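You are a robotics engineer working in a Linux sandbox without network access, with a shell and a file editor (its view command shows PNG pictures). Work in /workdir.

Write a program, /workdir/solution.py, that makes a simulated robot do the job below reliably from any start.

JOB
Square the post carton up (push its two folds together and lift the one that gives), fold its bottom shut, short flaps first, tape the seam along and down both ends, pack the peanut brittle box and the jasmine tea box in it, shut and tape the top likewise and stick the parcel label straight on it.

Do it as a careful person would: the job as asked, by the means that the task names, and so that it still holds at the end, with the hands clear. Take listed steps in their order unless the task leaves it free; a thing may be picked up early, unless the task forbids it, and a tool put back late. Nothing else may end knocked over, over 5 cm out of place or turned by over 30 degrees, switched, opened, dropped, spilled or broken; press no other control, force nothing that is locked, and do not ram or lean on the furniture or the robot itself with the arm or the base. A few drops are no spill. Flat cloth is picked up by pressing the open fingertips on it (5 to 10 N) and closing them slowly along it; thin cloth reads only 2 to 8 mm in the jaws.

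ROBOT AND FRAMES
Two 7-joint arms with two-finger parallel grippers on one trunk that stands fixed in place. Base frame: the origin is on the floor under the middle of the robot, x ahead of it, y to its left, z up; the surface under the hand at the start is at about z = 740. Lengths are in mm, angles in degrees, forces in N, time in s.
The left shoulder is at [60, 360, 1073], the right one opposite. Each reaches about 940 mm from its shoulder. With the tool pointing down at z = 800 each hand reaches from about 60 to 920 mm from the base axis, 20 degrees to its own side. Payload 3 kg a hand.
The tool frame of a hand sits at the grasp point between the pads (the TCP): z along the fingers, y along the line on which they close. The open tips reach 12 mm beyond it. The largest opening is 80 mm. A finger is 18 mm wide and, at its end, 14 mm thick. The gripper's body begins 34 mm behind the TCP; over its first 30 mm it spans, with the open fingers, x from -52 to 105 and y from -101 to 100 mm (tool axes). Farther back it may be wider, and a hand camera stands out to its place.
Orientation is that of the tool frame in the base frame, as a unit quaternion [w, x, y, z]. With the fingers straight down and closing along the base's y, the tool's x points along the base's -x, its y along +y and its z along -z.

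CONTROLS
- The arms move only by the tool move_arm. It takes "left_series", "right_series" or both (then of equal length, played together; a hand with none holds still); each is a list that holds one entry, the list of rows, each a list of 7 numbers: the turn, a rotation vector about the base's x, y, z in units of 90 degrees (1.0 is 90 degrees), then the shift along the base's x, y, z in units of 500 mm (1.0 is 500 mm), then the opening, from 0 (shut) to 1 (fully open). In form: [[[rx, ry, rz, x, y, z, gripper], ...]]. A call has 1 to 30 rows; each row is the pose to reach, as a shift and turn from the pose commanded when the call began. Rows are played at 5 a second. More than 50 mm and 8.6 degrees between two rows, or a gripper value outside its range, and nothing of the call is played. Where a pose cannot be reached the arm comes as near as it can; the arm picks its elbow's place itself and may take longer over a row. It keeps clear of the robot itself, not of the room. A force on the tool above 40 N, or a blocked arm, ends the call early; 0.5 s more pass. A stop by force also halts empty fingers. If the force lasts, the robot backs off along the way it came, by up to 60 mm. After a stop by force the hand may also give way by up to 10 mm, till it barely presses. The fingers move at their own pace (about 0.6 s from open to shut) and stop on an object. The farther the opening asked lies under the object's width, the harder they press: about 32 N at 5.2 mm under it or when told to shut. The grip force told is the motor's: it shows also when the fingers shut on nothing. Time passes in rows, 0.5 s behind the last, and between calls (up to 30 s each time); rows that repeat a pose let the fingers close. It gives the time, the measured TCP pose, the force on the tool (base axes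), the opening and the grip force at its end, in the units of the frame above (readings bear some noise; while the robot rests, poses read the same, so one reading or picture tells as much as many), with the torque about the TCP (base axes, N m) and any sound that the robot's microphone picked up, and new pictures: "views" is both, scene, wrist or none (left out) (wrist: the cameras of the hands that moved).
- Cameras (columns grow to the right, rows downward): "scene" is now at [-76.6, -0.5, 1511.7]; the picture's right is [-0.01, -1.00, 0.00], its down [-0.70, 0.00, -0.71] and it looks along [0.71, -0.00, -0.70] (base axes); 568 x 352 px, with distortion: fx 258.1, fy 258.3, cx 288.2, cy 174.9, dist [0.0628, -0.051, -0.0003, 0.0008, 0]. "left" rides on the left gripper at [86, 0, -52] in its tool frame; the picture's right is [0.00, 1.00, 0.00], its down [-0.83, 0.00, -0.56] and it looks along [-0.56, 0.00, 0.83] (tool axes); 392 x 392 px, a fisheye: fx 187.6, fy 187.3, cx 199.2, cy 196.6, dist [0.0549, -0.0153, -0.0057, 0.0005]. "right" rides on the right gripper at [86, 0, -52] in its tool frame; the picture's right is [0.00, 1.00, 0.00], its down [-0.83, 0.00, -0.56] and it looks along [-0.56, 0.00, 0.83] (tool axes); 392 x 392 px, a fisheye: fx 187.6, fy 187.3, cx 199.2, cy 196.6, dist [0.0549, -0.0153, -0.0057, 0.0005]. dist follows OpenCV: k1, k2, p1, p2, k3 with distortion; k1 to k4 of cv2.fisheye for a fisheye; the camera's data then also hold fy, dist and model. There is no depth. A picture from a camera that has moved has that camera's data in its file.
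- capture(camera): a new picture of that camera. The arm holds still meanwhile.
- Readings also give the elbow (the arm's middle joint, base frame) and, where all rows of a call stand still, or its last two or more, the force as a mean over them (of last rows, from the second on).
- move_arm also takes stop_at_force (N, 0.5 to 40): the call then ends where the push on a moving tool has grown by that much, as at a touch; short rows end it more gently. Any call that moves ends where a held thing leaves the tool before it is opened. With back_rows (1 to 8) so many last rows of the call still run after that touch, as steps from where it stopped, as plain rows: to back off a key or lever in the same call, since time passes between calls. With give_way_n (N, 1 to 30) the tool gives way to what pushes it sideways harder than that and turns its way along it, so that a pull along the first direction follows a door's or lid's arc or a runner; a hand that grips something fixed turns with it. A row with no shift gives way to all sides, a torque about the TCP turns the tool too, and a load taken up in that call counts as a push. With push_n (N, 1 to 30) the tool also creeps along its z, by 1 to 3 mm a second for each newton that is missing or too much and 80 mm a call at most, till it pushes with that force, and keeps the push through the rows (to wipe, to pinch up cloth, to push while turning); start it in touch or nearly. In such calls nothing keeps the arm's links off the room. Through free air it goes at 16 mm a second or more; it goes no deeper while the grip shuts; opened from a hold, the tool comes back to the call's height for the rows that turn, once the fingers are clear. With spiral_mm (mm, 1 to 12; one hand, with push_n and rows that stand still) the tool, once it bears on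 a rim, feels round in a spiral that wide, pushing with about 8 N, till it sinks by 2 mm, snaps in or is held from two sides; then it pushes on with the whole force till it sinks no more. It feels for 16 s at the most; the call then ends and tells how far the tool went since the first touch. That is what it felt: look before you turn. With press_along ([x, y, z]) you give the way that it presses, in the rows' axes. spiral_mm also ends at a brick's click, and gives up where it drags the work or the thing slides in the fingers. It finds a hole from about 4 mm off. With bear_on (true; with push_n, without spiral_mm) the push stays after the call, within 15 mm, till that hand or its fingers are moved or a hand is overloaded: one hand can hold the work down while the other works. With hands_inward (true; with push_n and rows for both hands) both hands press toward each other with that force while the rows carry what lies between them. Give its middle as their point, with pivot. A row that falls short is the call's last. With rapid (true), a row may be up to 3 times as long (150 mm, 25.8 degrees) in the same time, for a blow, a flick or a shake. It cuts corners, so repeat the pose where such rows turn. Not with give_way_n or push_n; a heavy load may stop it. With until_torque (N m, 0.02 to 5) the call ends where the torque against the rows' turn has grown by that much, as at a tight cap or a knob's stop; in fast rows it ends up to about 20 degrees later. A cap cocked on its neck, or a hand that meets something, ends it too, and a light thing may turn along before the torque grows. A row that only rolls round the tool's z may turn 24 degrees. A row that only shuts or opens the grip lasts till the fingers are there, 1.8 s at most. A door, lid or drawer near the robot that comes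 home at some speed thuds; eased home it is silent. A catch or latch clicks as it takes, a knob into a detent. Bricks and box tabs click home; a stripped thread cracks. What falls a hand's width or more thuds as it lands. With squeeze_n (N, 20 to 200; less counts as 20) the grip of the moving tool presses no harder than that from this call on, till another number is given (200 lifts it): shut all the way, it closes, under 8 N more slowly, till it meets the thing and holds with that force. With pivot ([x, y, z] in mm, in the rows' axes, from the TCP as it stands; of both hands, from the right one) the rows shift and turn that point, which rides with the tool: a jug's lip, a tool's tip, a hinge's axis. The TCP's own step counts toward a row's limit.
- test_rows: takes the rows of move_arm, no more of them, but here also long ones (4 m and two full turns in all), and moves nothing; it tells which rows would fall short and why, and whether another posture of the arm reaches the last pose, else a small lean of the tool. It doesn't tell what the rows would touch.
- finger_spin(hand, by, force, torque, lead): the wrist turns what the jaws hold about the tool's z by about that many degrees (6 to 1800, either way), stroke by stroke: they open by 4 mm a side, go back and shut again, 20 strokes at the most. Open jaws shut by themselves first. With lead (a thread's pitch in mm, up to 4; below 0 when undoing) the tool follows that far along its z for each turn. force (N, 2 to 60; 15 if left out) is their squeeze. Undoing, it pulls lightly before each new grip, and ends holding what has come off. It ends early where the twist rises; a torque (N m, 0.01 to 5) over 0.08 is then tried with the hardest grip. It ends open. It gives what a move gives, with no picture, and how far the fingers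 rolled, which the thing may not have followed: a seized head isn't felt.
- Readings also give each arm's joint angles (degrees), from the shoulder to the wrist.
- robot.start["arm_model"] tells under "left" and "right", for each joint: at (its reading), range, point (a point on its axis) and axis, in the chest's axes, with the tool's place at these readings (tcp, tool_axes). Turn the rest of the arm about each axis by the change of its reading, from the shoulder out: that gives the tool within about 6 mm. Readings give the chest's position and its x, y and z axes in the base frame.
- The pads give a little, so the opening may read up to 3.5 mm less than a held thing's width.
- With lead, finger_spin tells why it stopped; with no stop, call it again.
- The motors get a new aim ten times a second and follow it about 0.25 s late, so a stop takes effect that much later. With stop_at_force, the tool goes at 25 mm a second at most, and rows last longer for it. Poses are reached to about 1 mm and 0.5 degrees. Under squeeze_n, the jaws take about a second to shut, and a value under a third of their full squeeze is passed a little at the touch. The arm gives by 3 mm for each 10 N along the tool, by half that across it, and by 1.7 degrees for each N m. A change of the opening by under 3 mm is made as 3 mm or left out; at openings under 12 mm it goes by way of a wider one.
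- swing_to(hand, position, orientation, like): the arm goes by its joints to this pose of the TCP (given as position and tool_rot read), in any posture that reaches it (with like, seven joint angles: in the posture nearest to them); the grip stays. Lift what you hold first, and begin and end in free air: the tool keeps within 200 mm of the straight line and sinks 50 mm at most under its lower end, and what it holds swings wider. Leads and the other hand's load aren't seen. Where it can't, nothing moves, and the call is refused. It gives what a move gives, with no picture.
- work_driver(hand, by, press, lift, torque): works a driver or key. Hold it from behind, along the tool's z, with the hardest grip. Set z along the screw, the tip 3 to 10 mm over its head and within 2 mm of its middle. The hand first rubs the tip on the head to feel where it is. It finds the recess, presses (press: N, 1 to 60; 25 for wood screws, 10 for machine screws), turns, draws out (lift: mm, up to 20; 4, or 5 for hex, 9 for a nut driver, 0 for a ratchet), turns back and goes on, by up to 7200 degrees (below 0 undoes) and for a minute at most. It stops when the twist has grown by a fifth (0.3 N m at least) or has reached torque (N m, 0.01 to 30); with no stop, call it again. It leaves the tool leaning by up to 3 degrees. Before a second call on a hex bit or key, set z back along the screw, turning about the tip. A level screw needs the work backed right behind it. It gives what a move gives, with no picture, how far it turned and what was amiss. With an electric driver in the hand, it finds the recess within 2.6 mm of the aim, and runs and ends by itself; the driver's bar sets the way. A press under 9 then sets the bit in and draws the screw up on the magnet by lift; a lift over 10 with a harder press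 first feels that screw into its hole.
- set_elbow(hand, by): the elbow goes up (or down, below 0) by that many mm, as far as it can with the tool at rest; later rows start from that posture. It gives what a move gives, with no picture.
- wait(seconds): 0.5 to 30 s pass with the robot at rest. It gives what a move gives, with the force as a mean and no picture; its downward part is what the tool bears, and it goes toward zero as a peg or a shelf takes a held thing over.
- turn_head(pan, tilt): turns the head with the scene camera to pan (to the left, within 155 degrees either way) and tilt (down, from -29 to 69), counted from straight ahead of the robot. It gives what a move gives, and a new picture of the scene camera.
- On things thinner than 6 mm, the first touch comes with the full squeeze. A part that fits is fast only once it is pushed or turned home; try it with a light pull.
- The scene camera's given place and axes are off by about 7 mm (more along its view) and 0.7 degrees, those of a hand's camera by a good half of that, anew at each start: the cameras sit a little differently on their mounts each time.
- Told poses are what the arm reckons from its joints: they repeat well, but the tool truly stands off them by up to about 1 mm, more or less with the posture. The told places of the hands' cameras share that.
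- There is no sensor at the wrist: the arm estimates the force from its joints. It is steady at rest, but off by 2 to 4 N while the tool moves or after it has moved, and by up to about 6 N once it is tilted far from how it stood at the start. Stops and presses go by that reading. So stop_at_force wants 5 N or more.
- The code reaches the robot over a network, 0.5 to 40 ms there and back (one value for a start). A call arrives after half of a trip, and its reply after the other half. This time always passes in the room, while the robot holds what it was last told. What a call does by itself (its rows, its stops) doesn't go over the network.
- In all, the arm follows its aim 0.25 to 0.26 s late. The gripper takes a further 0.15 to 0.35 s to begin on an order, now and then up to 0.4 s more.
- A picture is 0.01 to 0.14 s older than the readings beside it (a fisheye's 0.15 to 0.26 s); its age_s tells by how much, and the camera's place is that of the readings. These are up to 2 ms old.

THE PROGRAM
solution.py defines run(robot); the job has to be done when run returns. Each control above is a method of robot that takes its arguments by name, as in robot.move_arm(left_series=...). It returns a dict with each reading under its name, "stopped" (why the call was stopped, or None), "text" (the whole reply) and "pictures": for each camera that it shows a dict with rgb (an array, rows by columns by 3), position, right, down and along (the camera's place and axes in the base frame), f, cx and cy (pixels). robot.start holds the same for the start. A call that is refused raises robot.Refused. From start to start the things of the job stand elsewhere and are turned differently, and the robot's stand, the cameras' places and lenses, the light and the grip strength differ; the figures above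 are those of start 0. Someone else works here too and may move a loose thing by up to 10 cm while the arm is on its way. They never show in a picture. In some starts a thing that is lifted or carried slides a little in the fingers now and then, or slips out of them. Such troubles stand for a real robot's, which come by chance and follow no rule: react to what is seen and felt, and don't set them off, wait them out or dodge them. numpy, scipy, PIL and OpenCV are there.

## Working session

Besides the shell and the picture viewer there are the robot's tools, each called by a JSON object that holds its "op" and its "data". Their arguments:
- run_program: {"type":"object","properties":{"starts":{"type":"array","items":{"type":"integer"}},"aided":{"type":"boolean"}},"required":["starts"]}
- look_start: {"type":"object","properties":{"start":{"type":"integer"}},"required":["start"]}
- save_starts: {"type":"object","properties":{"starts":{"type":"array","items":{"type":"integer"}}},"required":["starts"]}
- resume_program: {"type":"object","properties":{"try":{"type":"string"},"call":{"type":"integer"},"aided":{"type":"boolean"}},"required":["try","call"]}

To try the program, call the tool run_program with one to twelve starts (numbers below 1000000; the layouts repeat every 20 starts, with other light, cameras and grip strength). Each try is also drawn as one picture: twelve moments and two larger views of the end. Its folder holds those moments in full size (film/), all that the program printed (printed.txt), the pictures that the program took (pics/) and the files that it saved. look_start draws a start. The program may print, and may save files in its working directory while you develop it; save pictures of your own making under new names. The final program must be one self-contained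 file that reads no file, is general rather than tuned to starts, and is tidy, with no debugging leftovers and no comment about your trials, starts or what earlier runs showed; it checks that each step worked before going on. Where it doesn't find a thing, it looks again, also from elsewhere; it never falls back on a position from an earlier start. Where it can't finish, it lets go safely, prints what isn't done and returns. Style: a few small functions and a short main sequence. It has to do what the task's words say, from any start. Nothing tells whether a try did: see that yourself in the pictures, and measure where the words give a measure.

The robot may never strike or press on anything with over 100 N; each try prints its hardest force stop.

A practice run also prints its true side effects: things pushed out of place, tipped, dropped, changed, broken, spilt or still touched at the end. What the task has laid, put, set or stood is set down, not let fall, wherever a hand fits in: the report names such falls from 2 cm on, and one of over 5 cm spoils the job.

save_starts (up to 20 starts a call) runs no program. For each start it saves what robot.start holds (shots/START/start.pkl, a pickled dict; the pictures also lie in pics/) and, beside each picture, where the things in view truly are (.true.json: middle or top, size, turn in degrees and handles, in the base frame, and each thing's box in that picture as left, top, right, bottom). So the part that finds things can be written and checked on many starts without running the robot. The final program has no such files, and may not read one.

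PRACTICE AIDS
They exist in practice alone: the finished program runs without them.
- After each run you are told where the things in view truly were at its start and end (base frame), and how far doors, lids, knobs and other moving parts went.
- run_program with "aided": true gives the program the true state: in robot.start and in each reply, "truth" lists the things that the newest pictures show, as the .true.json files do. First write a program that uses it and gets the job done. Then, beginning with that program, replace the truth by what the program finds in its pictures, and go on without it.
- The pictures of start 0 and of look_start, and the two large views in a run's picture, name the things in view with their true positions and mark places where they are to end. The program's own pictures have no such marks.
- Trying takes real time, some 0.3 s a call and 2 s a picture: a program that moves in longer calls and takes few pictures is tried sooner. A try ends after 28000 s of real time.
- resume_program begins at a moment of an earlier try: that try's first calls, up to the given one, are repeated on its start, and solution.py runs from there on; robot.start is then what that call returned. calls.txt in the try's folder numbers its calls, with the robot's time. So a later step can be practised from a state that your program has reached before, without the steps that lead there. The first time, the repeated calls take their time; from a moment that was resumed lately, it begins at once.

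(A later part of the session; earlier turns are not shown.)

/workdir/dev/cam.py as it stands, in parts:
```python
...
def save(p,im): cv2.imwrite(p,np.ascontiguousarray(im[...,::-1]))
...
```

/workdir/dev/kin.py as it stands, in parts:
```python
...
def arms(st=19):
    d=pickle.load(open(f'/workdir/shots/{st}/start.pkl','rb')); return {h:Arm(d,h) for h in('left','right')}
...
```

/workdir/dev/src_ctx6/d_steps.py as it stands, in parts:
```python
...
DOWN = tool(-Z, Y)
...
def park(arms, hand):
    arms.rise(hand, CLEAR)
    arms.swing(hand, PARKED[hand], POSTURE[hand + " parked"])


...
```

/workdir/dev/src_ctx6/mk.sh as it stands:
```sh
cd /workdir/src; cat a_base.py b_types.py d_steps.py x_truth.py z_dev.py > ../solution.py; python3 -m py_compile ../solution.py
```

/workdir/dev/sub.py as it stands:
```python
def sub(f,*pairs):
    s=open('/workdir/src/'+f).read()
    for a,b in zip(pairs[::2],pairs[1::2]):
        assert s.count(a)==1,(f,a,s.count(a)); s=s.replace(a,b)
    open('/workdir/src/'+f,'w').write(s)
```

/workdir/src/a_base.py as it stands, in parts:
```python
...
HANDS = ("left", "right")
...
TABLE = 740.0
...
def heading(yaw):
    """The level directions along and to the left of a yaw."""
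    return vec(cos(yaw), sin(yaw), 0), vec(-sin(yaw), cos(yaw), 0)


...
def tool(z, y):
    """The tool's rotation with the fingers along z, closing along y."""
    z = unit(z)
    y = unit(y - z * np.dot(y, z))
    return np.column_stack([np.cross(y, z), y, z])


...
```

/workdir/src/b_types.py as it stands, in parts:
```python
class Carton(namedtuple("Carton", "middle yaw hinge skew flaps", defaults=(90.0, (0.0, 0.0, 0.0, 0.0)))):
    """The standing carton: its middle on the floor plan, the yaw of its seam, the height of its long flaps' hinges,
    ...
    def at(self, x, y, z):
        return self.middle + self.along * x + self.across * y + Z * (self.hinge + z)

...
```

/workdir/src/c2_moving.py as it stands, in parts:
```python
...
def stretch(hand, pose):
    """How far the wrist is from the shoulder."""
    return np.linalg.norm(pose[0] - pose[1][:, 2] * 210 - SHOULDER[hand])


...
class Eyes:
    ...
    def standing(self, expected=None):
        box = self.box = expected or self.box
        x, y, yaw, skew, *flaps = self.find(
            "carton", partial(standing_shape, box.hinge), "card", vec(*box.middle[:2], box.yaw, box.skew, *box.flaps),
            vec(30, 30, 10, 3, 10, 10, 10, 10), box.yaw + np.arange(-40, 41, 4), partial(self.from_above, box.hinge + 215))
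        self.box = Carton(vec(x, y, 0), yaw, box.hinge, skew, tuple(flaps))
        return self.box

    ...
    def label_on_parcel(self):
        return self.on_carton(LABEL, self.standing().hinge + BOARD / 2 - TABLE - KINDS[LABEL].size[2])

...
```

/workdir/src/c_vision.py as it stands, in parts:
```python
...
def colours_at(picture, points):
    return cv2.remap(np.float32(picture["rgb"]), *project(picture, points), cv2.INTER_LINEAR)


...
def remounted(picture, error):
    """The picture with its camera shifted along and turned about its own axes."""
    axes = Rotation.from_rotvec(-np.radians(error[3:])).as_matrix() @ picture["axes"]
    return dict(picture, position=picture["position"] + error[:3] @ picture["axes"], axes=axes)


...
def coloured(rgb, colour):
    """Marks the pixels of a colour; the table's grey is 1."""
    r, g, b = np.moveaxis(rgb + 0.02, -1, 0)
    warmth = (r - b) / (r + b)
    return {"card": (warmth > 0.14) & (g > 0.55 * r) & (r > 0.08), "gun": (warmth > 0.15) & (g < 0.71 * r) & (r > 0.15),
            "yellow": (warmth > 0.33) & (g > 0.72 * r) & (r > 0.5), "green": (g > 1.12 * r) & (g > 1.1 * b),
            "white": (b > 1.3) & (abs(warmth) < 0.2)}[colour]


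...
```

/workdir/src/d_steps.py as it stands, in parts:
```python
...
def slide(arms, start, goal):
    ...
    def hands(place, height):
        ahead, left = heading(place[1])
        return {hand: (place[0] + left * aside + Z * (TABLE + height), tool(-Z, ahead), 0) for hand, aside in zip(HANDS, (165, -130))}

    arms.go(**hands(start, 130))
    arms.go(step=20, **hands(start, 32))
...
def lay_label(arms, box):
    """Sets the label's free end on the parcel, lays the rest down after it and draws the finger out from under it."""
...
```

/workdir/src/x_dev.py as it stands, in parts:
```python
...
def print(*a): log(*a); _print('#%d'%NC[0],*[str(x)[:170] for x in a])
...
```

```bash
cd /workdir/src; sed -n 331,610p d_steps.py; cat e_main.py x_dev.py mk.sh
```

```text
    def roll(path, step, hold=1):
        arms.go_through(HOLDING, right=[gun_at(*point) for point in path], step=step, swivel=2, hold=hold)

    gun_at = partial(gun_pose, box, bring_gun(arms, eyes, box))
    arms.go(right=[gun_at(138, 60, -100), gun_at(138, -52, -100)], step=20)
    roll([(115, -52, -100)], step=3, hold=3)
    roll([(115, -4, -100), (114, 5, -101), (109, 10, -104), (100, 10.5, -109), (70, 9, -118)], step=4)
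    hold_side(arms, box)
    roll([(0, 6, -130), (-95, 5, -137), (-108, 8, -139)], step=5)
    roll([(-113 - 14 * sin(a), 12 * cos(a) + 1, -140 - a / 3) for a in np.linspace(15, 90, 6)]
         + [(-128, -9, -178), (-119, -9, -178)], step=3, hold=2)
    roll([(-114, -56, -168)], step=3)
    roll([(-118, -57, -138), (-120, -57, -127)], step=40)
    roll([(-153, -58, -127)], step=4, hold=0)
    arms.go(right=[shifted(gun_at(-150, -30, -115), -box.across * 140)], step=20, swivel=5)
    note("gun")
    lay_gun_down(arms, eyes, eyes.gun_rests[-1], 980)
    arms.go(left=shifted(arms.pose["left"], Z * 60 + box.across * 40), step=20)
    park(arms, "left")


def seal(arms, eyes, goal):
    tape(arms, eyes, shut(arms, eyes, goal))
    if not eyes.taped():
        raise Failed("the tape has not taken")


# ---------------------------------------------------------------- turning over

def both(poses):
    """Turns a list of poses of both hands into a list for each hand."""
    return {hand: [pose[hand] for pose in poses] for hand in HANDS}


def roll_onto_end(arms, eyes, goal):
    """Clamps the long walls between the hands and rolls the carton onto its far end."""
    def hands(point, yaw, roll=0, gap=-7.0):
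        along, across = heading(yaw)
        return {hand: put((0, 0, TIP), turn(across, roll) @ from_side(along, side, 0),
                          point + across * side * (WIDTH / 2 + BOARD + gap), 44) for hand, side in zip(HANDS, (1, -1))}

    def rolled(roll):
        point = (start + (end - start) * roll / 90) * vec(1, 1, 0) + Z * (TABLE + 183.5 * sin(roll) + 152 * cos(roll) + 18)
        return hands(point, box.yaw + (goal[1] - box.yaw) * roll / 90, roll)

    box, along = eyes.standing(), heading(goal[1])[0]
    start, end = box.at(-70, 0, -25), goal[0] + along * 57 + Z * (TABLE + 183.5)
    for hand, pose in hands(start + Z * 150, box.yaw, gap=50).items():
        arms.swing(hand, pose, POSTURE[hand + " clamp"])
    arms.go(step=25, **hands(start, box.yaw, gap=14))
    arms.go(step=3, hold=1, **hands(start, box.yaw))
    arms.go(step=12, swivel=4, **both([rolled(a) for a in range(0, 91, 10)]))
    arms.go(step=3, hold=1, **hands(end, goal[1], 90))
    arms.go(step=4, **hands(end, goal[1], 90, 14))
    arms.go(**both([hands(end + Z * 20, goal[1], 90, 40), hands(end + Z * 170, goal[1], 90, 70)]))
    park(arms, *HANDS)


def tip_upright(arms, eyes, goal):
    """Takes the carton from its end by the left flap and stands it on its bottom."""
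    def tipped(angle, clear):
        level = (point + (rim - point) * angle / 90) * vec(1, 1, 0)
        rotation = turn(Z, (goal[1] - yaw) * angle / 90) @ turn(across, angle) @ hold
        return level + Z * (TABLE + 168 * sin(angle) + 113.5 * cos(angle) + clear), rotation, 0

    middle, yaw, flap = eyes.on_end(goal[0] + heading(goal[1])[0] * 31, goal[1])
    along, across = heading(yaw)
    hold = tool(along, -across)
    point = middle - along * (DEPTH / 2 + FLAP - 10) + across * (SIDE - 65 * sin(flap)) + Z * (TABLE + 113.5)
    rim = goal[0] + heading(goal[1])[1] * SIDE
    park(arms, "right")
    pinch_flap(arms, (point, hold, 40), Z * 120 - along * 50, POSTURE["pinch side"])
    arms.go(left=[tipped(a, 30) for a in range(0, 91, 15)], step=25, swivel=6)
    set_carton_down(arms, tipped(90, 0))
    eyes.standing(Carton(*goal, UPRIGHT))


# ---------------------------------------------------------------- packing

def on_long_flaps(box, angles, radius, face, pitch, lift=0, away=0):
    """Both hands on the inner (face 1) or outer (-1) faces of the long flaps, which are folded in by these angles."""
    poses = {}
    for hand, side, angle in zip(HANDS, (1, -1), angles):
        room = 17 * np.tan(np.radians(max(0, 90 - pitch + angle))) if face > 0 else 0
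        gap = face * (BOARD / 2 + room + away)
        point = box.at(0, side * (SIDE - radius * sin(angle) - gap * cos(angle)), radius * cos(angle) - gap * sin(angle) + lift)
        poses[hand] = put((9 * face, 0, TIP), from_side(box.along, side, pitch), point, 80)
    return poses


def spread_flaps(arms, eyes):
    """Bends the long flaps outward, so that a hand fits into the carton."""
    box = eyes.standing()
    start = vec(*box.flaps[:2])
    for hand, pose in on_long_flaps(box, (-30, -30), 58, 1, 62, lift=150).items():
        arms.swing(hand, pose, POSTURE[hand + " spread"])
    arms.go(step=20, **both([on_long_flaps(box, start, 58, 1, 62, lift, 8) for lift in (60, 0)]))
    arms.go(step=6, hold=4, **both([on_long_flaps(box, start + (-64 - start) * t, 58, 1, 62) for t in np.linspace(0, 1, 12)]))
    arms.go(step=10, **both([on_long_flaps(box, (a, a), 58, 1, 62) for a in (-55, -45, -35, -25)]))
    arms.go(**on_long_flaps(box, (-25, -25), 58, 1, 62, 120))
    park(arms, "left")
    if max(eyes.standing(box.folded(left=-30, right=-30)).flaps[:2]) > -18:
        raise Failed("the flaps do not stay spread")


def raise_flaps(arms, eyes):
    """Pushes the spread flaps back upright."""
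    box = eyes.standing()
    start = vec(*box.flaps[:2])
    for hand, pose in on_long_flaps(box, start, 62, -1, 35, 130, 40).items():
        arms.swing(hand, pose, POSTURE[hand + " clamp"])
    arms.go(step=20, **on_long_flaps(box, start, 62, -1, 35, 0, 20))
    arms.go(step=6, hold=4, **both([on_long_flaps(box, start + (3.5 - start) * t, 62, -1, 35) for t in np.linspace(0, 1, 8)]))
    arms.go(**both([on_long_flaps(box, (0, 0), 62, -1, 35, 0, 40), on_long_flaps(box, (0, 0), 62, -1, 35, 160, 80)]))
    park(arms, *HANDS)
    if min(eyes.standing(box.folded(left=-9, right=-9)).flaps[:2]) < -20:
        raise Failed("the flaps do not stay up")


PACKING_YAW = -4                    # turned so, the carton suits the left wrist
INSET, ASIDE, LEAN = 1, -3, 20      # a grasp with which the hand and its camera just fit into the carton


def grasps(goods, depths=(INSET,), tilts=(0,), asides=(ASIDE,), leans=(LEAN,)):
    """Grasps across a box."""
    for depth, tilt, aside, lean in product(depths, tilts, asides, leans):
        yield from sorted(((goods.middle + lengthwise * aside + Z * (TABLE + goods.size[2] - depth),
                            turn(lengthwise, tilt) @ leaning(closing, lean), goods.size[1] + 20)
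                           for lengthwise, closing in (heading(goods.yaw), heading(goods.yaw + 180))), key=partial(stretch, "left"))


def ease(others, grasp):
    """The room and the reach that a grasp leaves, as far as they matter."""
    return min(room(grasp, others), 755 - stretch("left", grasp), 20)


def carton_block(middle, yaw):
    return Thing(middle, yaw, (228, 234, 176))


def take_goods(arms, name, grasp):
    width = KINDS[name].size[1]
    arms.swing("left", at_height(grasp, 990), overhand("left", grasp))
    arms.go(left=shifted(grasp, Z * 35), step=25)
    arms.go(left=grasp, step=5, stop_at_force=10)
    arms.take("left", name, width - 8, width + 2, (width - 4, width - 7))
    note("goods", name)


def free_place(eyes, goods, grasp, others):
    """The nearest place where a box will be easy to take, and the grasp as it will be there."""
    options = product(grid(np.arange(380, 760, 15), np.arange(40, 340, 15), 0).reshape(-1, 3), (0, -45, 45, -90, 90))
    for middle, angle in sorted(options, key=lambda option: np.linalg.norm(option[0] - goods.middle) + abs(option[1])):
        moved = Thing(middle, goods.yaw + angle, goods.size)
        release = middle + turn(Z, angle) @ (grasp[0] - goods.middle), turn(Z, angle) @ grasp[1], grasp[2]
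        if (middle[0] > np.polyval(eyes.front, middle[1]) + 65 and min(other.gap(moved.outline()) for other in others) > 40
                and ease(others, release) > 10 and max(ease(others, grasp) for grasp in grasps(moved)) >= 20):
            return moved, release
    raise Failed("there is no free place for a box")


def make_room(arms, eyes, name, carton, coming=()):
    """Moves a box to where the hand fits round it. A grasp by its top edges alone keeps the hand above its neighbours."""
    others = eyes.obstacles(name) + [carton]
    for _ in range(3):
        goods = eyes.thing(name)
        if max(ease([*others, *coming], grasp) for grasp in grasps(goods)) > 10:
            return goods
        grasp = max(grasps(goods, (3, -5), (0, -6, 6), vec(0, -0.15, 0.15, -0.3, 0.3, -0.42, 0.42) * goods.size[0], (0, 15, 30)),
                    key=lambda grasp: min(12, ease(others, grasp)))
        moved, release = free_place(eyes, goods, grasp, [*others, *coming])
        note("drag", name[:3], moved.middle - goods.middle, moved.yaw - goods.yaw, grasp[0] - goods.middle, grasp[1][2, 1:], ease(others, grasp))
        take_goods(arms, name, grasp)
        arms.go(left=[opened(shifted(pose, Z * 110), None) for pose in (grasp, release)], step=20, swivel=5)
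        set_down(arms, "left", release)
        eyes.things[name] = moved
    raise Failed("there is no room for the hand round the " + name)


def clear_space(arms, eyes, goal):
    """Frees the boxes while the carton is still flat."""
    for name in PEANUT, TEA:
        make_room(arms, eyes, name, Thing(vec(*eyes.flat[:2], 0), eyes.flat[2], (252, 374, 10)), [carton_block(*goal)])
    park(arms, "left")


def pack(arms, eyes, name, floor):
    """Sets a box into the carton, that high above the table."""
    box = eyes.standing()
    if eyes.on_carton(name, floor) is None:
        park(arms, "right")
        goods = make_room(arms, eyes, name, carton_block(box.middle, box.yaw))
        take_goods(arms, name, max(grasps(goods), key=partial(ease, eyes.obstacles(name) + [carton_block(box.middle, box.yaw)])))
        arms.rise("left", 1010, step=25)
        place = box.middle + box.across * ASIDE + Z * (TABLE + floor + goods.size[2] - INSET), leaning(-box.along, LEAN), None
        beside = shifted(at_height(place, 1010), box.across * 190)
        arms.swing("left", beside, POSTURE["pack"])
        arms.go(left=at_height(place, 975), step=25)
        note("goods", name)
        if arms.touch("left", shifted(place, -Z * 12), 6) > 27:
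            raise Failed("the %s catches on something" % name)
        arms.grip("left", goods.size[1] + 14)
        arms.go(left=[at_height(place, 975), beside], step=20)
        arms.swing("left", PARKED["left"], POSTURE["left parked"])
        if eyes.on_carton(name, floor) is None:
            raise Failed("the %s does not lie in the carton" % name)
    del eyes.things[name]


# ---------------------------------------------------------------- labelling

def take_label(arms, eyes):
    """Pinches the end that overhangs the feeder and peels the label off."""
    label = eyes.thing(LABEL)
    ahead = heading(label.yaw)[0]
    pinch = put((0, 0, TIP), pitched(ahead), label.middle - ahead * 39 + Z * (TABLE + label.size[2] + 8), 44)
    arms.swing("left", shifted(pinch, Z * 110 - ahead * 50), POSTURE["pinch label"])
    arms.go(left=shifted(pinch, -ahead * 35), step=20)
    arms.go(left=pinch, step=6, hold=1)
    arms.grip("left", 0)
    note("pinched")
    arms.go(left=opened(shifted(pinch, Z * 70 - ahead * 18), 0), step=4)
    arms.rise("left", 1000, step=15)
    note("up")
    bed = label.middle + grid(range(-25, 26, 5), range(-25, 26, 5), TABLE + label.size[2])
    if coloured(colours_at(eyes.picture("left"), bed), "white").mean() > 0.4:
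        raise Failed("the label is still on its feeder")
    park(arms, "left")


def lay_label(arms, box):
    """Sets the label's free end on the parcel, lays the rest down after it and draws the finger out from under it."""
    def laid(angle, lift=0):
        return box.at(39 - 84 * cos(angle), 28, 21.25 + 84 * sin(angle) + lift), pitched(box.along), 0

    arms.swing("left", laid(56, 50), POSTURE["stick label"])
    arms.go(left=laid(56), step=8, hold=1)
    note("first")
    arms.go(left=[laid(a) for a in np.linspace(52, 0, 14)], hold=2)
    arms.go(left=opened(shifted(laid(0), (box.along + Z) * 4.5), 12), hold=2)
    arms.go(left=shifted(arms.pose["left"], -box.along * 40), step=2, hold=1)
    arms.rise("left", 980)
    note("up")


def stick_label(arms, eyes):
    if eyes.label_on_parcel() is None:
        park(arms, "right")
        lay_label(arms, eyes.box)
        park(arms, "left")
    place = eyes.label_on_parcel()
    note("label", place)
    if place is None or abs(place[2]) > 8:
        raise Failed("the label is not straight on the parcel")


def press_label(arms, box):
    """Presses the label down spot by spot; rubbing would drag the parcel. A dab may end early, by force."""
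    def dab(x, opening):
        rotation = tool(box.along * sin(35) - Z * cos(35), box.across)
        return [put((9, 0, TIP), rotation, box.at(x, 28, lift), opening) for lift in (6, -1, -1, -1, 6)]

    park(arms, "right")
    arms.swing("left", shifted(dab(0, 6)[0], Z * 100), POSTURE["hold seam"])
    for opening, xs in (6, range(50, -51, -10)), (44, range(-50, 51, 10)):
        arms.go(left=dab(xs[0], opening)[0], step=15, hold=3)
        for x in xs:
            arms.move(left=dab(x, opening), step=12)
    arms.rise("left", 980)
    note("done")
    park(arms, "left")
# ---------------------------------------------------------------- the job

def persist(arms, step, tries=4):
    """Whether a step worked. Each step begins with a look at how things stand, so one that fails can be tried again."""
    for attempt in range(tries + 1):
        try:
            if attempt:
                back_off(arms)
            if attempt < tries:
                step()
                return True
        except (Failed, arms.robot.Refused) as trouble:
            print("Backing off:", trouble)
    return False


def job(arms, eyes):
    """The steps, in their order."""
    yield "look round", lambda: (eyes.calibrate(), eyes.survey())
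    yield "move the gun out of the way", partial(move_gun_aside, arms, eyes)
    first, work = working_place(eyes, 150), working_place(eyes, 178)
    note("work", first, work)
    yield "make room round the boxes", partial(clear_space, arms, eyes, work)
    yield "square the carton up", partial(square_up, arms, eyes)
    yield "stand it bottom up", partial(stand_up, arms, eyes, first)
    yield "shut and tape the bottom", partial(seal, arms, eyes, first)
    yield "roll it onto its end", partial(roll_onto_end, arms, eyes, work)
    yield "stand it upright", partial(tip_upright, arms, eyes, (work[0], PACKING_YAW))
    yield "spread its flaps", partial(spread_flaps, arms, eyes)
    yield "pack the " + PEANUT, partial(pack, arms, eyes, PEANUT, BOARD)
    yield "pack the " + TEA, partial(pack, arms, eyes, TEA, BOARD + KINDS[PEANUT].size[2])
    yield "raise its flaps", partial(raise_flaps, arms, eyes)
    yield "turn it for taping", partial(recentre, arms, eyes, work)
    yield "shut and tape the top", partial(seal, arms, eyes, work)
    yield "take the label", partial(take_label, arms, eyes)
    yield "stick it on", partial(stick_label, arms, eyes)
    yield "press it down", lambda: press_label(arms, eyes.standing())
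    yield "put the gun back", partial(move_gun_home, arms, eyes)
    yield "clear the hands", partial(park, arms, *HANDS)


def run(robot):
    arms = Arms(robot)
    for name, step in job(arms, Eyes(arms)):
        if not persist(arms, step):
            print("Not done: could not %s, nor what comes after it." % name)
            return


# ================================================================ development harness
import pickle, base64, traceback, time
np.set_printoptions(precision=1, suppress=True, linewidth=200)
NC=[0]; TRUTH={}; G={}; _print=print
def log(*a): _print('#%d'%NC[0],*a,file=open('log.txt','a'))
def print(*a): log(*a); _print('#%d'%NC[0],*[str(x)[:170] for x in a])
class Spy:
    def __init__(s,r):
        s.r=r; s.start=r.start; s.Refused=r.Refused
        for t in r.start.get('truth') or []: TRUTH[t['name']]=t
    def __getattr__(s,n):
        def f(**k):
            NC[0]+=1; r=getattr(s.r,n)(**k)
            for t in r.get('truth') or []: TRUTH[t['name']]=dict(t,call=NC[0])
            if 'left_joint angles' in r:
                I=lambda k:[int(x) for x in r[k]]
                open('joints.txt','a').write('%d %s L %s %s F%s w%.1f R %s %s F%s w%.1f %s %s\n'%(NC[0],n,I('left_joint angles'),I('left_position'),I('left_wrist_force'),r['left_grip_width'],I('right_joint angles'),I('right_position'),I('right_wrist_force'),r['right_grip_width'],(r.get('stopped') or '')[:60],[v for k,v in r.items() if 'sound' in k] or ''))
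            return r
        return f
def fresh(): return {n:t for n,t in TRUTH.items() if t.get('call',0)>=NC[0]}
def note(tag,*a):
    arms=G['arms']
    if tag in('gun','goods'):
        h='right' if tag=='gun' else 'left'; arms.picture(h); g=fresh().get('red tape gun' if tag=='gun' else a[0]); p,R=arms.measured(h)
        log(tag,g and ((vec(*g['centre'])-p)@R,g.get('tilt')),arms.width(h),arms.state[h+'_gripper_force'])
    elif not a:
        arms.picture('left'); g=fresh().get(LABEL,{}); log(tag,arms.pose['left'][0],[g.get(k) for k in('centre','yaw','tilt','foot_top_z','size')],arms.state['left_wrist_force'],arms.width('left'))
    else: log(tag,*a)
_locate,_calibrate,_persist=locate,calibrate,persist
def locate(picture,shape,colour,guess,*a):
    v,q=_locate(picture,shape,colour,guess,*a); T=fresh(); t=''
    n={'yellow':PEANUT,'green':TEA,'gun':'red tape gun','white':LABEL}.get(colour)
    if n in T: t=vec(*T[n]['centre'][:2],T[n]['yaw'])
    if not n:
        t=[T[k].get('top',T[k].get('centre'))[:2]+[T[k].get('yaw')] for k in('post carton inside','post carton') if k in T][:1]
        t+=[round(x['now']) for k,x in sorted(T.items()) if k.endswith(('bottom' if len(v)==8 and shape.args[0]>900 else 'top')+' flap') and len(v)>4]
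    log('  see',colour,picture['model'][:4],v,'%.2f'%q,t); return v,q
def calibrate(*a):
    r=_calibrate(*a); log('  cal',r[0],r[1],'%.2f'%r[2]); return r
def run(robot):
    arms=G['arms']=Arms(Spy(robot)); eyes=Eyes(arms); first=0
    if RESUME:
        first,state,pose,NC[0]=pickle.loads(base64.b64decode(RESUME)); eyes.__dict__.update(state); arms.pose=pose
        for k in 'things','box':
            v=getattr(eyes,k); setattr(eyes,k,{n:Thing(*t) for n,t in v.items()} if k=='things' else v and Carton(*v))
    for k,(name,step) in enumerate(job(arms,eyes)):
        if k<first: continue
        if k>LAST: break
        st={n:v for n,v in eyes.__dict__.items() if n!='arms'}; st['things']={n:tuple(t) for n,t in st['things'].items()}; st['box']=st['box'] and tuple(st['box'])
        open('state%d.txt'%k,'w').write(base64.b64encode(pickle.dumps((k,st,arms.pose,NC[0]))).decode()); log('STEP',k,name)
        try:
            if not _persist(arms,step,TRIES): print('NOT DONE',name); return
        except Exception as e:
            print('NOT DONE',name,repr(e)); log(traceback.format_exc()); return
    print('DONE',arms.state['time_s'])
# usage: mk.sh [run_dir step [last [tries]]]   dev build;  mk.sh final
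cd /workdir/src
if [ "$1" = final ]; then cat a_base.py b_types.py c_vision.py c2_moving.py d_steps.py e_main.py | grep -v '^ *note(' > ../solution.py
else
cat a_base.py b_types.py c_vision.py c2_moving.py d_steps.py e_main.py x_dev.py > ../solution.py
if [ -n "$1" ] && [ "$1" != - ]; then echo "RESUME='$(cat ../runs/$1/state$2.txt)'" >> ../solution.py; grep "STEP $2 " ../runs/$1/log.txt; else echo "RESUME=None" >> ../solution.py; fi
echo "LAST=${3:-99}; TRIES=${4:-4}" >> ../solution.py
[ -f extra.py ] && cat extra.py >> ../solution.py
fi
python3 -m py_compile ../solution.py
```

```bash
cd /workdir; cat runs/097_start51/log.txt | cut -c1-220 | tail -50; sed -n 30,70p runs/097_start51/joints.txt | cut -c1-220; cat dev/rep.sh
```

```text
#0 STEP 0 look round
#6   see card radi [ 678.9 -266.4  -17.8    1.9] 1.00 [[637.0, -201.0, -108.0]]
#19   see card fish [ 661.2 -283.9  -18.6    1.9] 0.77 [[637.0, -201.0, -108.0]]
#19   cal [-2.2 -2.3 -9.6  0.1  0.2  0.2] [ 655.  -287.5  -18.7    1.9] 1.00
#30   cal [ 5.6 -3.6  2.2 -0.1  0.1 -0.2] [ 655.1 -287.5  -18.6    1.9] 0.98
#31   cal [ 3.3  5.9 -2.3 -0.4  1.1  0.1] [ 655.1 -287.5  -18.6    1.9] 1.00
#32   see yellow radi [585.8 -11.5  74.8] 1.00 [585. -10.  75.]
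#32   see green radi [627.6 163.2  16.9] 1.00 [ 627.  165. -163.]
#32   see gun radi [ 699.7 -603.6   -3.7] 0.77 
#32   see white radi [782.1  31.9  15.5] 1.00 [783.  34. -75.]
#32 STEP 1 move the gun out of the way
#32 work (array([ 605., -240.,    0.]), np.float64(7.0)) (array([ 605., -240.,    0.]), np.float64(7.0))
#32 STEP 2 make room round the boxes
#35   see yellow fish [585.7 -10.2  75.7] 0.89 [585. -10.  75.]
#37   see green fish [628.5 163.6  16.5] 0.97 [ 627.  165. -163.]
#39 STEP 3 square the carton up
#42   see card fish [ 655.8 -287.6  -18.6    2.9] 1.00 [[637.0, -201.0, -108.0]]
#43 Backing off: a pose is out of reach
#54   see card fish [ 656.  -286.7  -18.6    3. ] 1.00 [[637.0, -201.0, -108.0]]
#56 Backing off: a pose is out of reach
#67   see card fish [ 655.9 -286.4  -18.7    3.3] 1.00 [[637.0, -201.0, -108.0]]
#68 Backing off: a pose is out of reach
#79   see card fish [ 656.  -286.6  -18.6    3. ] 1.00 [[637.0, -201.0, -108.0]]
#81 Backing off: a pose is out of reach
#88 NOT DONE square the carton up
44 wait L [33, 75, 14, 26, -14, 78, -67] [704, -125, 872] F[0, 1, 0] w0.0 R [-2, 18, -3, 126, 1, 34, 102] [613, -411, 870] F[-1, 0, 0] w0.0  
45 move_arm L [33, 75, 14, 26, -14, 78, -67] [704, -125, 872] F[0, 1, 0] w0.0 R [-1, 14, -3, 126, 1, 39, 102] [612, -411, 910] F[-1, 0, 0] w0.0  
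46 move_arm L [33, 75, 14, 26, -14, 78, -67] [704, -125, 871] F[0, 1, 0] w0.0 R [-1, 0, -3, 115, 0, 64, 103] [613, -411, 1090] F[-1, -1, -2] w0.0  
47 swing_to L [32, 75, 15, 27, -15, 78, -67] [705, -125, 872] F[0, 1, 0] w0.0 R [-30, -32, -1, 142, 0, 69, -31] [380, -560, 1119] F[0, 1, -1] w0.0  
48 move_arm L [33, 71, 11, 27, -10, 81, -68] [703, -125, 912] F[0, 1, 0] w0.0 R [-30, -32, -1, 142, 0, 69, -31] [380, -560, 1120] F[0, 1, -1] w0.0  
49 move_arm L [34, 71, 11, 25, -10, 83, -68] [702, -124, 923] F[0, 2, 0] w0.0 R [-30, -32, -1, 142, 0, 69, -31] [380, -560, 1120] F[0, 1, -1] w0.0  
50 swing_to L [2, -43, 2, 150, 1, 73, 3] [379, 329, 1120] F[0, 0, 0] w0.0 R [-30, -32, -1, 142, 0, 69, -31] [379, -560, 1120] F[-2, 0, 0] w0.0  
51 move_arm L [2, -43, 2, 150, 1, 73, 3] [379, 329, 1120] F[0, 0, 0] w0.0 R [-30, -32, -1, 142, 0, 69, -31] [380, -560, 1119] F[-2, 0, 0] w80.0  
52 swing_to L [2, -43, 2, 150, 1, 73, 3] [379, 329, 1120] F[0, 0, 0] w0.0 R [-12, 3, 8, 119, 23, 54, 91] [634, -353, 1049] F[-1, 0, 0] w80.0  
53 move_arm L [2, -43, 2, 150, 1, 73, 3] [379, 329, 1120] F[0, 0, 0] w0.0 R [-12, 3, 8, 119, 23, 54, 91] [632, -354, 1049] F[-1, 0, 0] w80.0  
55 move_arm L [32, 76, 15, 25, -15, 78, -68] [705, -126, 872] F[0, 0, 0] w0.0 R [-2, 19, -2, 126, 1, 34, 102] [614, -409, 870] F[-2, 0, 0] w0.0  
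56 move_arm L [33, 81, 14, 25, -14, 73, -68] [704, -124, 803] F[0, 1, 0] w0.0 R [-2, 29, -2, 124, 2, 25, 101] [613, -409, 791] F[-1, 0, 0] w0.0  
57 wait L [33, 81, 14, 25, -14, 73, -68] [704, -124, 803] F[0, 0, 0] w0.0 R [-2, 29, -2, 125, 2, 25, 101] [613, -410, 791] F[-1, 0, 0] w0.0  
58 move_arm L [33, 81, 14, 25, -14, 73, -68] [704, -124, 803] F[0, 0, 0] w0.0 R [-2, 23, -2, 125, 2, 30, 101] [613, -410, 831] F[-1, 0, 0] w0.0  
59 move_arm L [33, 81, 14, 25, -14, 73, -68] [704, -125, 803] F[0, 0, 0] w0.0 R [0, 0, -4, 115, 0, 64, 103] [613, -409, 1089] F[-1, 0, -1] w0.0  
60 swing_to L [33, 81, 14, 26, -15, 73, -68] [704, -125, 803] F[0, 0, 0] w0.0 R [-30, -32, -1, 142, 0, 69, -31] [379, -560, 1120] F[-1, 0, 0] w0.0  
61 move_arm L [31, 72, 13, 37, -13, 71, -67] [704, -124, 843] F[0, 0, 0] w0.0 R [-30, -32, -1, 142, 0, 69, -31] [380, -560, 1119] F[-1, 0, 0] w0.0  
62 move_arm L [33, 69, 12, 26, -12, 84, -68] [702, -124, 949] F[0, 0, -1] w0.0 R [-30, -32, -1, 142, 0, 69, -31] [380, -560, 1119] F[-1, 0, 0] w0.0  
63 swing_to L [1, -43, 2, 150, 2, 73, 3] [379, 329, 1120] F[1, 0, 0] w0.0 R [-30, -32, -1, 142, 0, 69, -31] [380, -560, 1119] F[-2, 0, 0] w0.0  
64 move_arm L [1, -43, 2, 150, 2, 73, 3] [379, 329, 1120] F[1, 0, 0] w0.0 R [-30, -32, -1, 142, 0, 69, -31] [380, -560, 1119] F[-2, 0, 0] w80.0  
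65 swing_to L [1, -43, 2, 150, 2, 73, 3] [379, 329, 1120] F[0, 0, 0] w0.0 R [-11, 3, 7, 119, 23, 54, 91] [633, -352, 1050] F[-1, 0, -1] w80.0  
66 move_arm L [1, -43, 2, 150, 2, 73, 3] [379, 329, 1120] F[0, 1, 0] w0.0 R [-11, 3, 7, 119, 23, 54, 91] [633, -353, 1049] F[-1, 0, -1] w80.0  
68 move_arm L [31, 72, 16, 31, -15, 76, -67] [705, -124, 873] F[0, 0, 0] w0.0 R [-2, 19, -2, 126, 1, 35, 102] [614, -410, 869] F[-1, -1, 0] w0.0  
69 wait L [31, 72, 16, 31, -15, 76, -67] [705, -124, 872] F[0, 0, 0] w0.0 R [-2, 19, -2, 126, 1, 35, 102] [614, -409, 869] F[-1, -1, 0] w0.0  
70 move_arm L [31, 73, 16, 31, -15, 76, -67] [705, -124, 872] F[0, 0, 0] w0.0 R [-2, 14, -2, 125, 1, 39, 102] [613, -409, 909] F[-2, 0, -1] w0.0  
71 move_arm L [31, 73, 16, 31, -15, 76, -67] [705, -124, 872] F[0, 0, 0] w0.0 R [-2, 0, -3, 114, 0, 64, 103] [614, -409, 1089] F[-1, -1, 0] w0.0  
72 swing_to L [31, 73, 16, 31, -15, 76, -67] [705, -124, 872] F[0, 0, 0] w0.0 R [-30, -32, -1, 143, 0, 69, -31] [379, -559, 1120] F[-1, 0, 0] w0.0  
73 move_arm L [33, 70, 10, 29, -10, 80, -68] [704, -123, 912] F[0, 0, -1] w0.0 R [-30, -32, -1, 143, 0, 69, -31] [380, -559, 1119] F[-1, 0, 0] w0.0  
74 move_arm L [34, 70, 7, 28, -7, 82, -69] [703, -123, 924] F[1, 1, 0] w0.0 R [-30, -32, -1, 143, 0, 69, -31] [379, -559, 1119] F[-1, -1, 0] w0.0  
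75 swing_to L [2, -43, 2, 150, 1, 73, 3] [379, 330, 1120] F[0, 0, 0] w0.0 R [-30, -32, -1, 143, -1, 69, -31] [379, -560, 1119] F[-2, 0, 0] w0.0  
76 move_arm L [2, -43, 2, 150, 1, 73, 3] [380, 330, 1120] F[0, 0, 0] w0.0 R [-30, -32, -1, 143, -1, 69, -31] [379, -560, 1119] F[-2, 0, 0] w80.0  
77 swing_to L [2, -43, 2, 150, 1, 73, 3] [380, 330, 1120] F[0, 0, 0] w0.0 R [-10, 3, 6, 119, 23, 54, 91] [633, -352, 1050] F[-2, 0, -1] w80.0  
78 move_arm L [2, -43, 2, 150, 1, 73, 3] [380, 330, 1120] F[0, 0, 0] w0.0 R [-10, 3, 6, 119, 24, 54, 90] [633, -352, 1049] F[-1, 0, -1] w80.0  
80 move_arm L [33, 74, 12, 28, -11, 77, -68] [705, -126, 871] F[0, 1, 0] w0.0 R [-2, 19, -2, 126, 2, 34, 101] [614, -409, 869] F[-1, 0, 0] w0.0  
81 move_arm L [35, 81, 7, 25, -7, 73, -69] [704, -124, 803] F[0, 0, -1] w0.0 R [-3, 29, -2, 124, 3, 26, 101] [614, -410, 792] F[-1, 0, 0] w0.0  
82 wait L [34, 81, 7, 25, -7, 72, -69] [704, -124, 803] F[0, 0, -1] w0.0 R [-3, 29, -2, 124, 3, 25, 101] [614, -410, 792] F[-1, 0, -1] w0.0  
83 move_arm L [34, 81, 7, 25, -7, 72, -69] [704, -124, 803] F[0, 0, -1] w0.0 R [-2, 23, -2, 125, 3, 30, 101] [613, -411, 831] F[-2, 0, 0] w0.0  
84 move_arm L [34, 80, 7, 26, -7, 72, -69] [704, -124, 803] F[0, 0, -1] w0.0 R [-1, 0, -4, 115, 0, 64, 103] [614, -410, 1089] F[-1, 0, -1] w0.0  
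85 swing_to L [34, 80, 7, 26, -7, 72, -69] [704, -124, 803] F[0, 0, -1] w0.0 R [-30, -32, -1, 142, 0, 69, -31] [380, -560, 1120] F[-1, 0, 0] w0.0  
86 move_arm L [34, 72, 7, 36, -7, 71, -69] [703, -124, 843] F[0, 1, 0] w0.0 R [-30, -32, -1, 142, 0, 69, -31] [380, -560, 1120] F[0, 0, 0] w0.0  
87 move_arm L [35, 66, 5, 30, -5, 82, -69] [702, -123, 960] F[0, 1, -1] w0.0 R [-30, -32, -1, 142, 0, 69, -31] [380, -560, 1120] F[-1, 0, 0] w0.0  
cd /workdir/runs; for d in $1_*; do echo "== $d: $(grep -c . $d/calls.txt) calls"; grep -h "Backing\|NOT DONE\| DONE\| gun (\| goods (\| label (\|drag\| sag \|taped" $d/log.txt | sed 's/np.float64//g; s/array//g; s/  */ /g; s/\(\.[0-9]\)[0-9]*/\1/g' | cut -c1-150 | tr '\n' ';'; echo; done
```

```bash
cd /workdir/dev; sh rep.sh 097 2>&1 | cut -c1-250; grep -n -B8 -A14 "not straight" ../runs/097_start46/log.txt | cut -c1-220
```

```text
== 097_start46: 550 calls
#35 drag pea [158.7 242.1 0. ] 0.0 [ 0. 0. 773.] [-0. -1.] 15.7;#41 goods (([-4.8, 0.1, 15.1]), 0) 49.8 8.1;#180 gun (([-29.7, 17.4, 0.7]), 1) 22.0 21.8;#183 sag 46.3 1.3;#203 gun (([-30.7, 16. , 1.4]), 90) 22.4 21.7;#218 taped -1 1.8;#218 taped -1 1
== 097_start48: 525 calls
#167 gun (([-31.8, 17.3, -0.1]), 0) 21.8 35.7;#169 sag 41.5 0.1;#188 gun (([-31.8, 17.4, 0.3]), 90) 21.8 36.2;#203 taped -1 2.5;#203 taped -1 2.0;#206 taped 1 2.4;#206 taped 1 1.7;#268 goods (([-7.5, -0.3, 14.6]), 0) 49.6 8.8;#272 goods (([-7.5, -0.7
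== 097_start50: 539 calls
#37 drag pea [138.4 154.7 0. ] 0.0 [-32.8 -3.8 773. ] [ 0. -1.] 17.7;#43 goods (([-31.2, 0.1, 15.5]), 0) 49.8 6.3;#180 gun (([-31.7, 16.9, -0.7]), 0) 21.8 30.7;#182 sag 38.4 0.1;#202 gun (([-32.6, 16.5, -1.2]), 90) 22.1 31.0;#217 taped -1 2.4;#217 ta
== 097_start51: 88 calls
#43 Backing off: a pose is out of reach;#56 Backing off: a pose is out of reach;#68 Backing off: a pose is out of reach;#81 Backing off: a pose is out of reach;#88 NOT DONE square the carton up;
== 097_start52: 522 calls
#165 gun (([-32.2, 17.5, 0.8]), 0) 22.0 22.3;#167 sag 44.6 0.7;#186 gun (([-33. , 16.8, 1.2]), 90) 22.0 22.6;#201 taped -1 2.1;#201 taped -1 2.2;#204 taped 1 2.3;#204 taped 1 1.6;#266 goods (([-8.1, 0.3, 16.3]), 0) 49.6 7.4;#270 goods (([-7.9, -0.3, 
== 097_start53: 539 calls
#35 drag pea [-85.1 112.5 0. ] 0.0 [ 0. 0. 773.] [ 0. -1.] 20;#41 goods (([-0.1, 0.7, 15.9]), 0) 49.4 10.9;#180 gun (([-32.9, 17.9, 0.6]), 0) 21.9 37.9;#182 sag 41.1 0.2;#202 gun (([-32.3, 17.9, 1.3]), 90) 21.9 38.1;#217 taped -1 2.6;#217 taped -1 1.
== 097_start54: 525 calls
#165 gun (([-31.9, 18.7, -0.3]), 0) 21.8 43.6;#167 sag 35.0 0.8;#186 gun (([-31.2, 17.2, -0. ]), 90) 21.8 44.1;#201 taped -1 2.4;#201 taped -1 1.7;#204 taped 1 2.4;#204 taped 1 1.7;#266 goods (([-9.7, -0.7, 15.2]), 0) 49.6 7.8;#270 goods (([-9.4, 0.3
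== 097_start55: 539 calls
#35 drag pea [ 72.8 214.5 0. ] 0.0 [ 0. 0. 773.] [ 0. -1.] 18.7;#41 goods (([ 0. , -0.3, 15.3]), 0) 49.9 7.1;#180 gun (([-32.8, 17.2, 0.4]), 0) 22.1 23.7;#182 sag 38.5 0.3;#201 gun (([-33.3, 17.1, 0.2]), 90) 22.4 23.9;#216 taped -1 2.1;#216 taped -1 
== 097_start56: 539 calls
#37 drag pea [ 54.3 185.3 0. ] 0.0 [ 31.2 -10.8 773. ] [ 0. -1.] 15.5;#43 goods (([-33.5, -1. , 15.2]), 0) 49.4 9.1;#182 gun (([-29.8, 16.9, 0.3]), 0) 21.8 40.8;#184 sag 37.6 0.2;#203 gun (([-31.5, 16.5, -0.3]), 90) 21.8 41.1;#218 taped -1 2.0;#218 t
== 097_start57: 558 calls
#37 drag pea [ 1.4 233.8 0. ] 0.0 [ 15. -6.8 773. ] [ 0. -0.9] 15.2;#43 goods (([-21.8, -0.3, 4.7]), 0) 49.3 10.0;#54 drag jas [140.1 158.6 0. ] 0.0 [ -3.2 23.8 777. ] [-0.1 -1. ] 17.3;#60 goods (([18.6, 1.4, 22.8]), 0) 47.9 14.3;#197 gun (([-33.3, 1
== 097_start58: 540 calls
#39 drag jas [ 10.9 107.9 0. ] 0.0 [ -7.9 -22.7 777. ] [-0.1 -1. ] 13.3;#45 goods (([-24.7, 1.1, 17.2]), 0) 48.5 12.4;#182 gun (([-30.3, 17.6, 2.3]), 5) 21.8 35.2;#184 sag 44.6 5.0;#204 gun (([-31. , 17.1, 3.3]), 90) 21.8 35.0;#219 taped -1 2.6;#219 
== 097_start59: 539 calls
#35 drag pea [-83.9 7.5 0. ] 0.0 [ -5.2 -45.9 781. ] [-0. -0.9] 0.4;#41 goods (([28.1, 0.5, 42.4]), 0) 49.3 10.2;#180 gun (([-31.7, 17.8, 0.4]), 0) 22.0 42.9;#182 sag 45.3 0.1;#202 gun (([-31.6, 17.3, -0.5]), 90) 22.0 43.1;#217 taped -1 2.3;#217 tape
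96-#482 STEP 15 stick it on
97-#485   see card fish [ 595.6 -238.1    6.5   90.5   88.8   90.    88.2   85.1] 0.81 [[595.0, -238.0, -173.0], 90, 90, 90, 90]
98-#487   see white fish [ 490.6 -318.6  -60. ] 0.00 [379. 330.   0.]
99-#492 first [ 584.5 -211.2  933.6] [[618.0, -206.0, 891.0], -83.0, 54, [845.0, 936.0], [76.0, 114.0, 0.0]] [-3.3, -1.5, 2.9] 0.4
100-#497 up [ 512.5 -219.4  980. ] [[597.0, -208.0, 845.0], -83.0, 0, [845.0, 845.0], [76.0, 114.0, 0.0]] [-2.6, -3.1, 1.2] 12.5
101-#502   see card fish [ 600.  -238.1    6.2   90.2   87.6   90.    86.5   82.7] 0.83 [[599.0, -238.0, -174.0], 90, 90, 90, 90]
102-#504   see white fish [ 603.  -210.8    6.6] 0.47 [ 597. -208.  -83.]
103-#504 label None
104:#504 Backing off: the label is not straight on the parcel
105-#510   see card fish [ 599.9 -238.     6.1   90.4   86.6   90.    85.3   80.9] 0.81 [[599.0, -238.0, -174.0], 90, 90, 90, 90]
106-#512   see white fish [ 598.6 -208.5    6.4] 0.94 [ 597. -208.  -83.]
107-#514   see card fish [ 600.6 -237.9    6.3   90.3   85.3   90.    83.8   78.3] 0.82 [[599.0, -238.0, -174.0], 90, 90, 90, 90]
108-#516   see white fish [ 598.3 -208.1    6.6] 1.00 [ 597. -208.  -83.]
109-#516 label (np.float64(0.936336452371914), np.float64(29.82998169948032), np.float64(0.36711518621152894))
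110-#516 STEP 16 press it down
111-#518   see card fish [ 600.1 -237.6    6.2   90.3   83.6   90.    82.5   75.9] 0.83 [[599.0, -238.0, -174.0], 90, 90, 90, 90]
112-#548 done [ 647.3 -204.4  980. ] [[598.0, -209.0, 845.0], -83.0, 0, [845.0, 845.0], [76.0, 114.0, 0.0]] [-2.6, -1.4, 1.1] 43.7
113-#550 STEP 17 put the gun back
114-#550 STEP 18 clear the hands
115-#550 DONE 1121.7
```

```bash
cd /workdir/runs/097_start46; ls pics | tail -12; python3 -c "
from PIL import Image
import glob
fs=sorted(glob.glob('pics/*right.png'))[-7:]
print(fs)
im=Image.new('RGB',(392*4,392*2))
for i,f in enumerate(fs): im.paste(Image.open(f),(392*(i%4),392*(i//4)))
im.save('/tmp/m.png')
"
```

```text
565_right.json
565_right.png
567_right.json
567_right.png
569_right.json
569_right.png
571_right.json
571_right.png
573_right.json
573_right.png
604_left.json
604_left.png
['pics/557_right.png', 'pics/559_right.png', 'pics/565_right.png', 'pics/567_right.png', 'pics/569_right.png', 'pics/571_right.png', 'pics/573_right.png']
```

View /tmp/m.png

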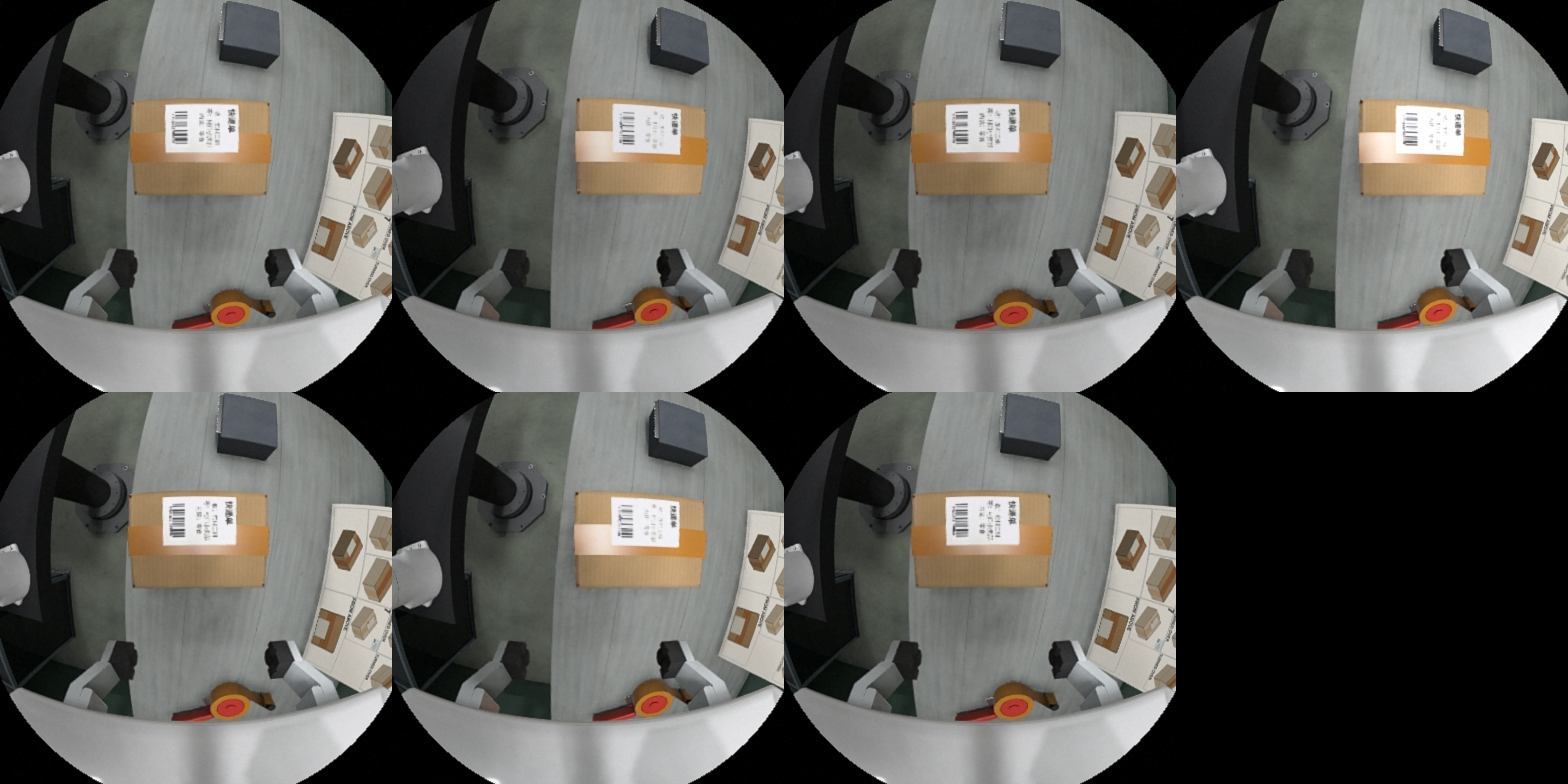

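```bash
cd /workdir; cat > /tmp/w.py <<'E'
import sys,glob,json,pickle,base64,re
sys.path.insert(0,'/workdir')
import numpy as np
from PIL import Image
import importlib.util
src=''.join(open('/workdir/src/'+f).read() for f in 'a_base.py b_types.py c_vision.py c2_moving.py'.split())
exec(src)
def load(f):
    j=json.load(open(f[:-4]+'.json')); j['rgb']=np.array(Image.open(f).convert('RGB'))
    j['position']=np.array(j['position']); j['axes']=np.array([j[a] for a in('right','down','along')]); return j
for d in sorted(glob.glob('/workdir/runs/09[07]_*')):
    try: k,st,_,_=pickle.loads(base64.b64decode(open(d+'/state16.txt').read()))
    except Exception as e: continue
    box=Carton(*st['box']); out=[]
    for f in sorted(glob.glob(d+'/pics/*right.png'))[-7:]:
        p=load(f); p['rgb']=p['rgb']/st['grey']['right']; p=remounted(p,st['mount']['right'])
        if p['position'][0]>box.middle[0]-50 or abs(p['position'][2]-1100)>60: continue
        lab=colours_at(p,np.array([[box.at(x,y,2) for x in range(-50,51,4)] for y in range(-5,62,4)]))
        tab=colours_at(p,np.array([[box.at(x,y,-100) for x in range(-100,101,4)] for y in range(130,180,4)]))
        tap=colours_at(p,np.array([[box.at(x,y,2) for x in range(-105,-65,2)] for y in range(-20,20,4)]))
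        out.append('%.2f/%.2f/%.2f'%(np.percentile(lab[...,2],70),np.percentile(tab[...,2],90),np.percentile(tap[...,2],90)))
    print(d[-11:],st['grey']['right'].round(),out)
E
python3 /tmp/w.py
```

```text
090_start40 [161. 160. 145.] ['0.69/0.95/0.40', '0.67/0.95/1.25', '1.66/0.97/1.26']
090_start41 [132. 140. 139.] ['0.87/1.14/0.46', '0.86/1.16/1.53', '1.80/1.11/1.45']
090_start42 [126. 132. 130.] ['0.86/1.14/0.44', '0.90/1.23/1.47', '1.95/1.24/1.48']
090_start43 [126. 119. 108.] ['0.74/1.03/0.38', '0.85/1.18/1.33', '1.94/1.05/1.18']
090_start44 [ 99. 103. 105.] ['0.78/1.06/0.37', '0.83/1.13/1.26', '1.86/1.05/1.15']
090_start49 [137. 133. 125.] ['0.84/1.20/1.37', '2.03/1.36/1.56', '0.00/0.00/0.00']
097_start46 [178. 182. 179.] ['1.29/0.83/1.13', '1.43/0.95/1.29', '1.37/0.88/1.19']
097_start48 [117. 113. 103.] ['0.79/1.12/0.42', '0.85/1.18/1.36', '1.92/1.03/1.20']
097_start50 [149. 159. 156.] ['0.73/0.96/0.37', '0.78/1.03/1.19', '1.59/0.94/1.08']
097_start52 [139. 140. 134.] ['0.89/1.26/0.55', '0.86/1.24/1.58', '1.90/1.28/1.63']
097_start53 [120. 119. 114.] ['0.77/1.02/0.40', '0.75/1.07/1.19', '1.99/1.11/1.23']
097_start54 [107. 117. 121.] ['0.90/1.19/0.46', '0.88/1.20/1.42', '2.07/1.22/1.45']
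097_start55 [168. 164. 152.] ['0.80/1.06/0.45', '0.81/1.08/1.43', '1.62/1.00/1.32']
097_start56 [134. 136. 126.] ['0.80/1.10/0.53', '0.89/1.23/1.66', '1.78/1.11/1.49']
097_start57 [130. 136. 134.] ['0.75/1.03/0.40', '0.80/1.10/1.35', '1.76/1.02/1.24']
097_start58 [108. 117. 116.] ['0.73/1.00/0.36', '0.77/1.08/1.23', '1.95/1.08/1.23']
097_start59 [123. 136. 136.] ['0.75/1.02/0.42', '0.71/0.97/1.26', '1.73/0.96/1.21']
```

```bash
cd /workdir/dev; python3 - <<'E'
from sub import sub
sub('d_steps.py','''        return {hand: (place[0] + left * aside + Z * (TABLE + height), tool(-Z, ahead), 0) for hand, aside in zip(HANDS, (165, -130))}

''','''        return {hand: (place[0] + spot + Z * (TABLE + height), tool(-Z, ahead), 0)
                for hand, spot in zip(HANDS, (left * 165 - ahead * nearer, -left * 130))}

    nearer = np.clip(stretch("left", (start[0] + heading(start[1])[1] * 165 + Z * TABLE, DOWN)) - 755, 0, 90)
''')
sub('c_vision.py','''"white": (b > 1.3) & (abs(warmth) < 0.2)}''','''"white": (b > np.clip(0.8 * b.max(), 1.1, 1.3)) & (abs(warmth) < 0.2)}''')
sub('d_steps.py','''    if eyes.label_on_parcel() is None:
        park(arms, "right")
        lay_label(arms, eyes.box)
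        park(arms, "left")
''','''    if arms.pose["left"][2] == 0:       # the fingers are still shut on it
        box = eyes.standing()
        park(arms, "right")
        lay_label(arms, box)
        park(arms, "left")
''')
E
cd ../src; sh mk.sh 097_start51 3; ls ../shots | wc -l; ls ../shots | tr '\n' ' '
```

```text
#39 STEP 3 square the carton up
20
0 1 10 11 12 13 14 15 16 17 18 19 2 3 4 5 6 7 8 9 
```

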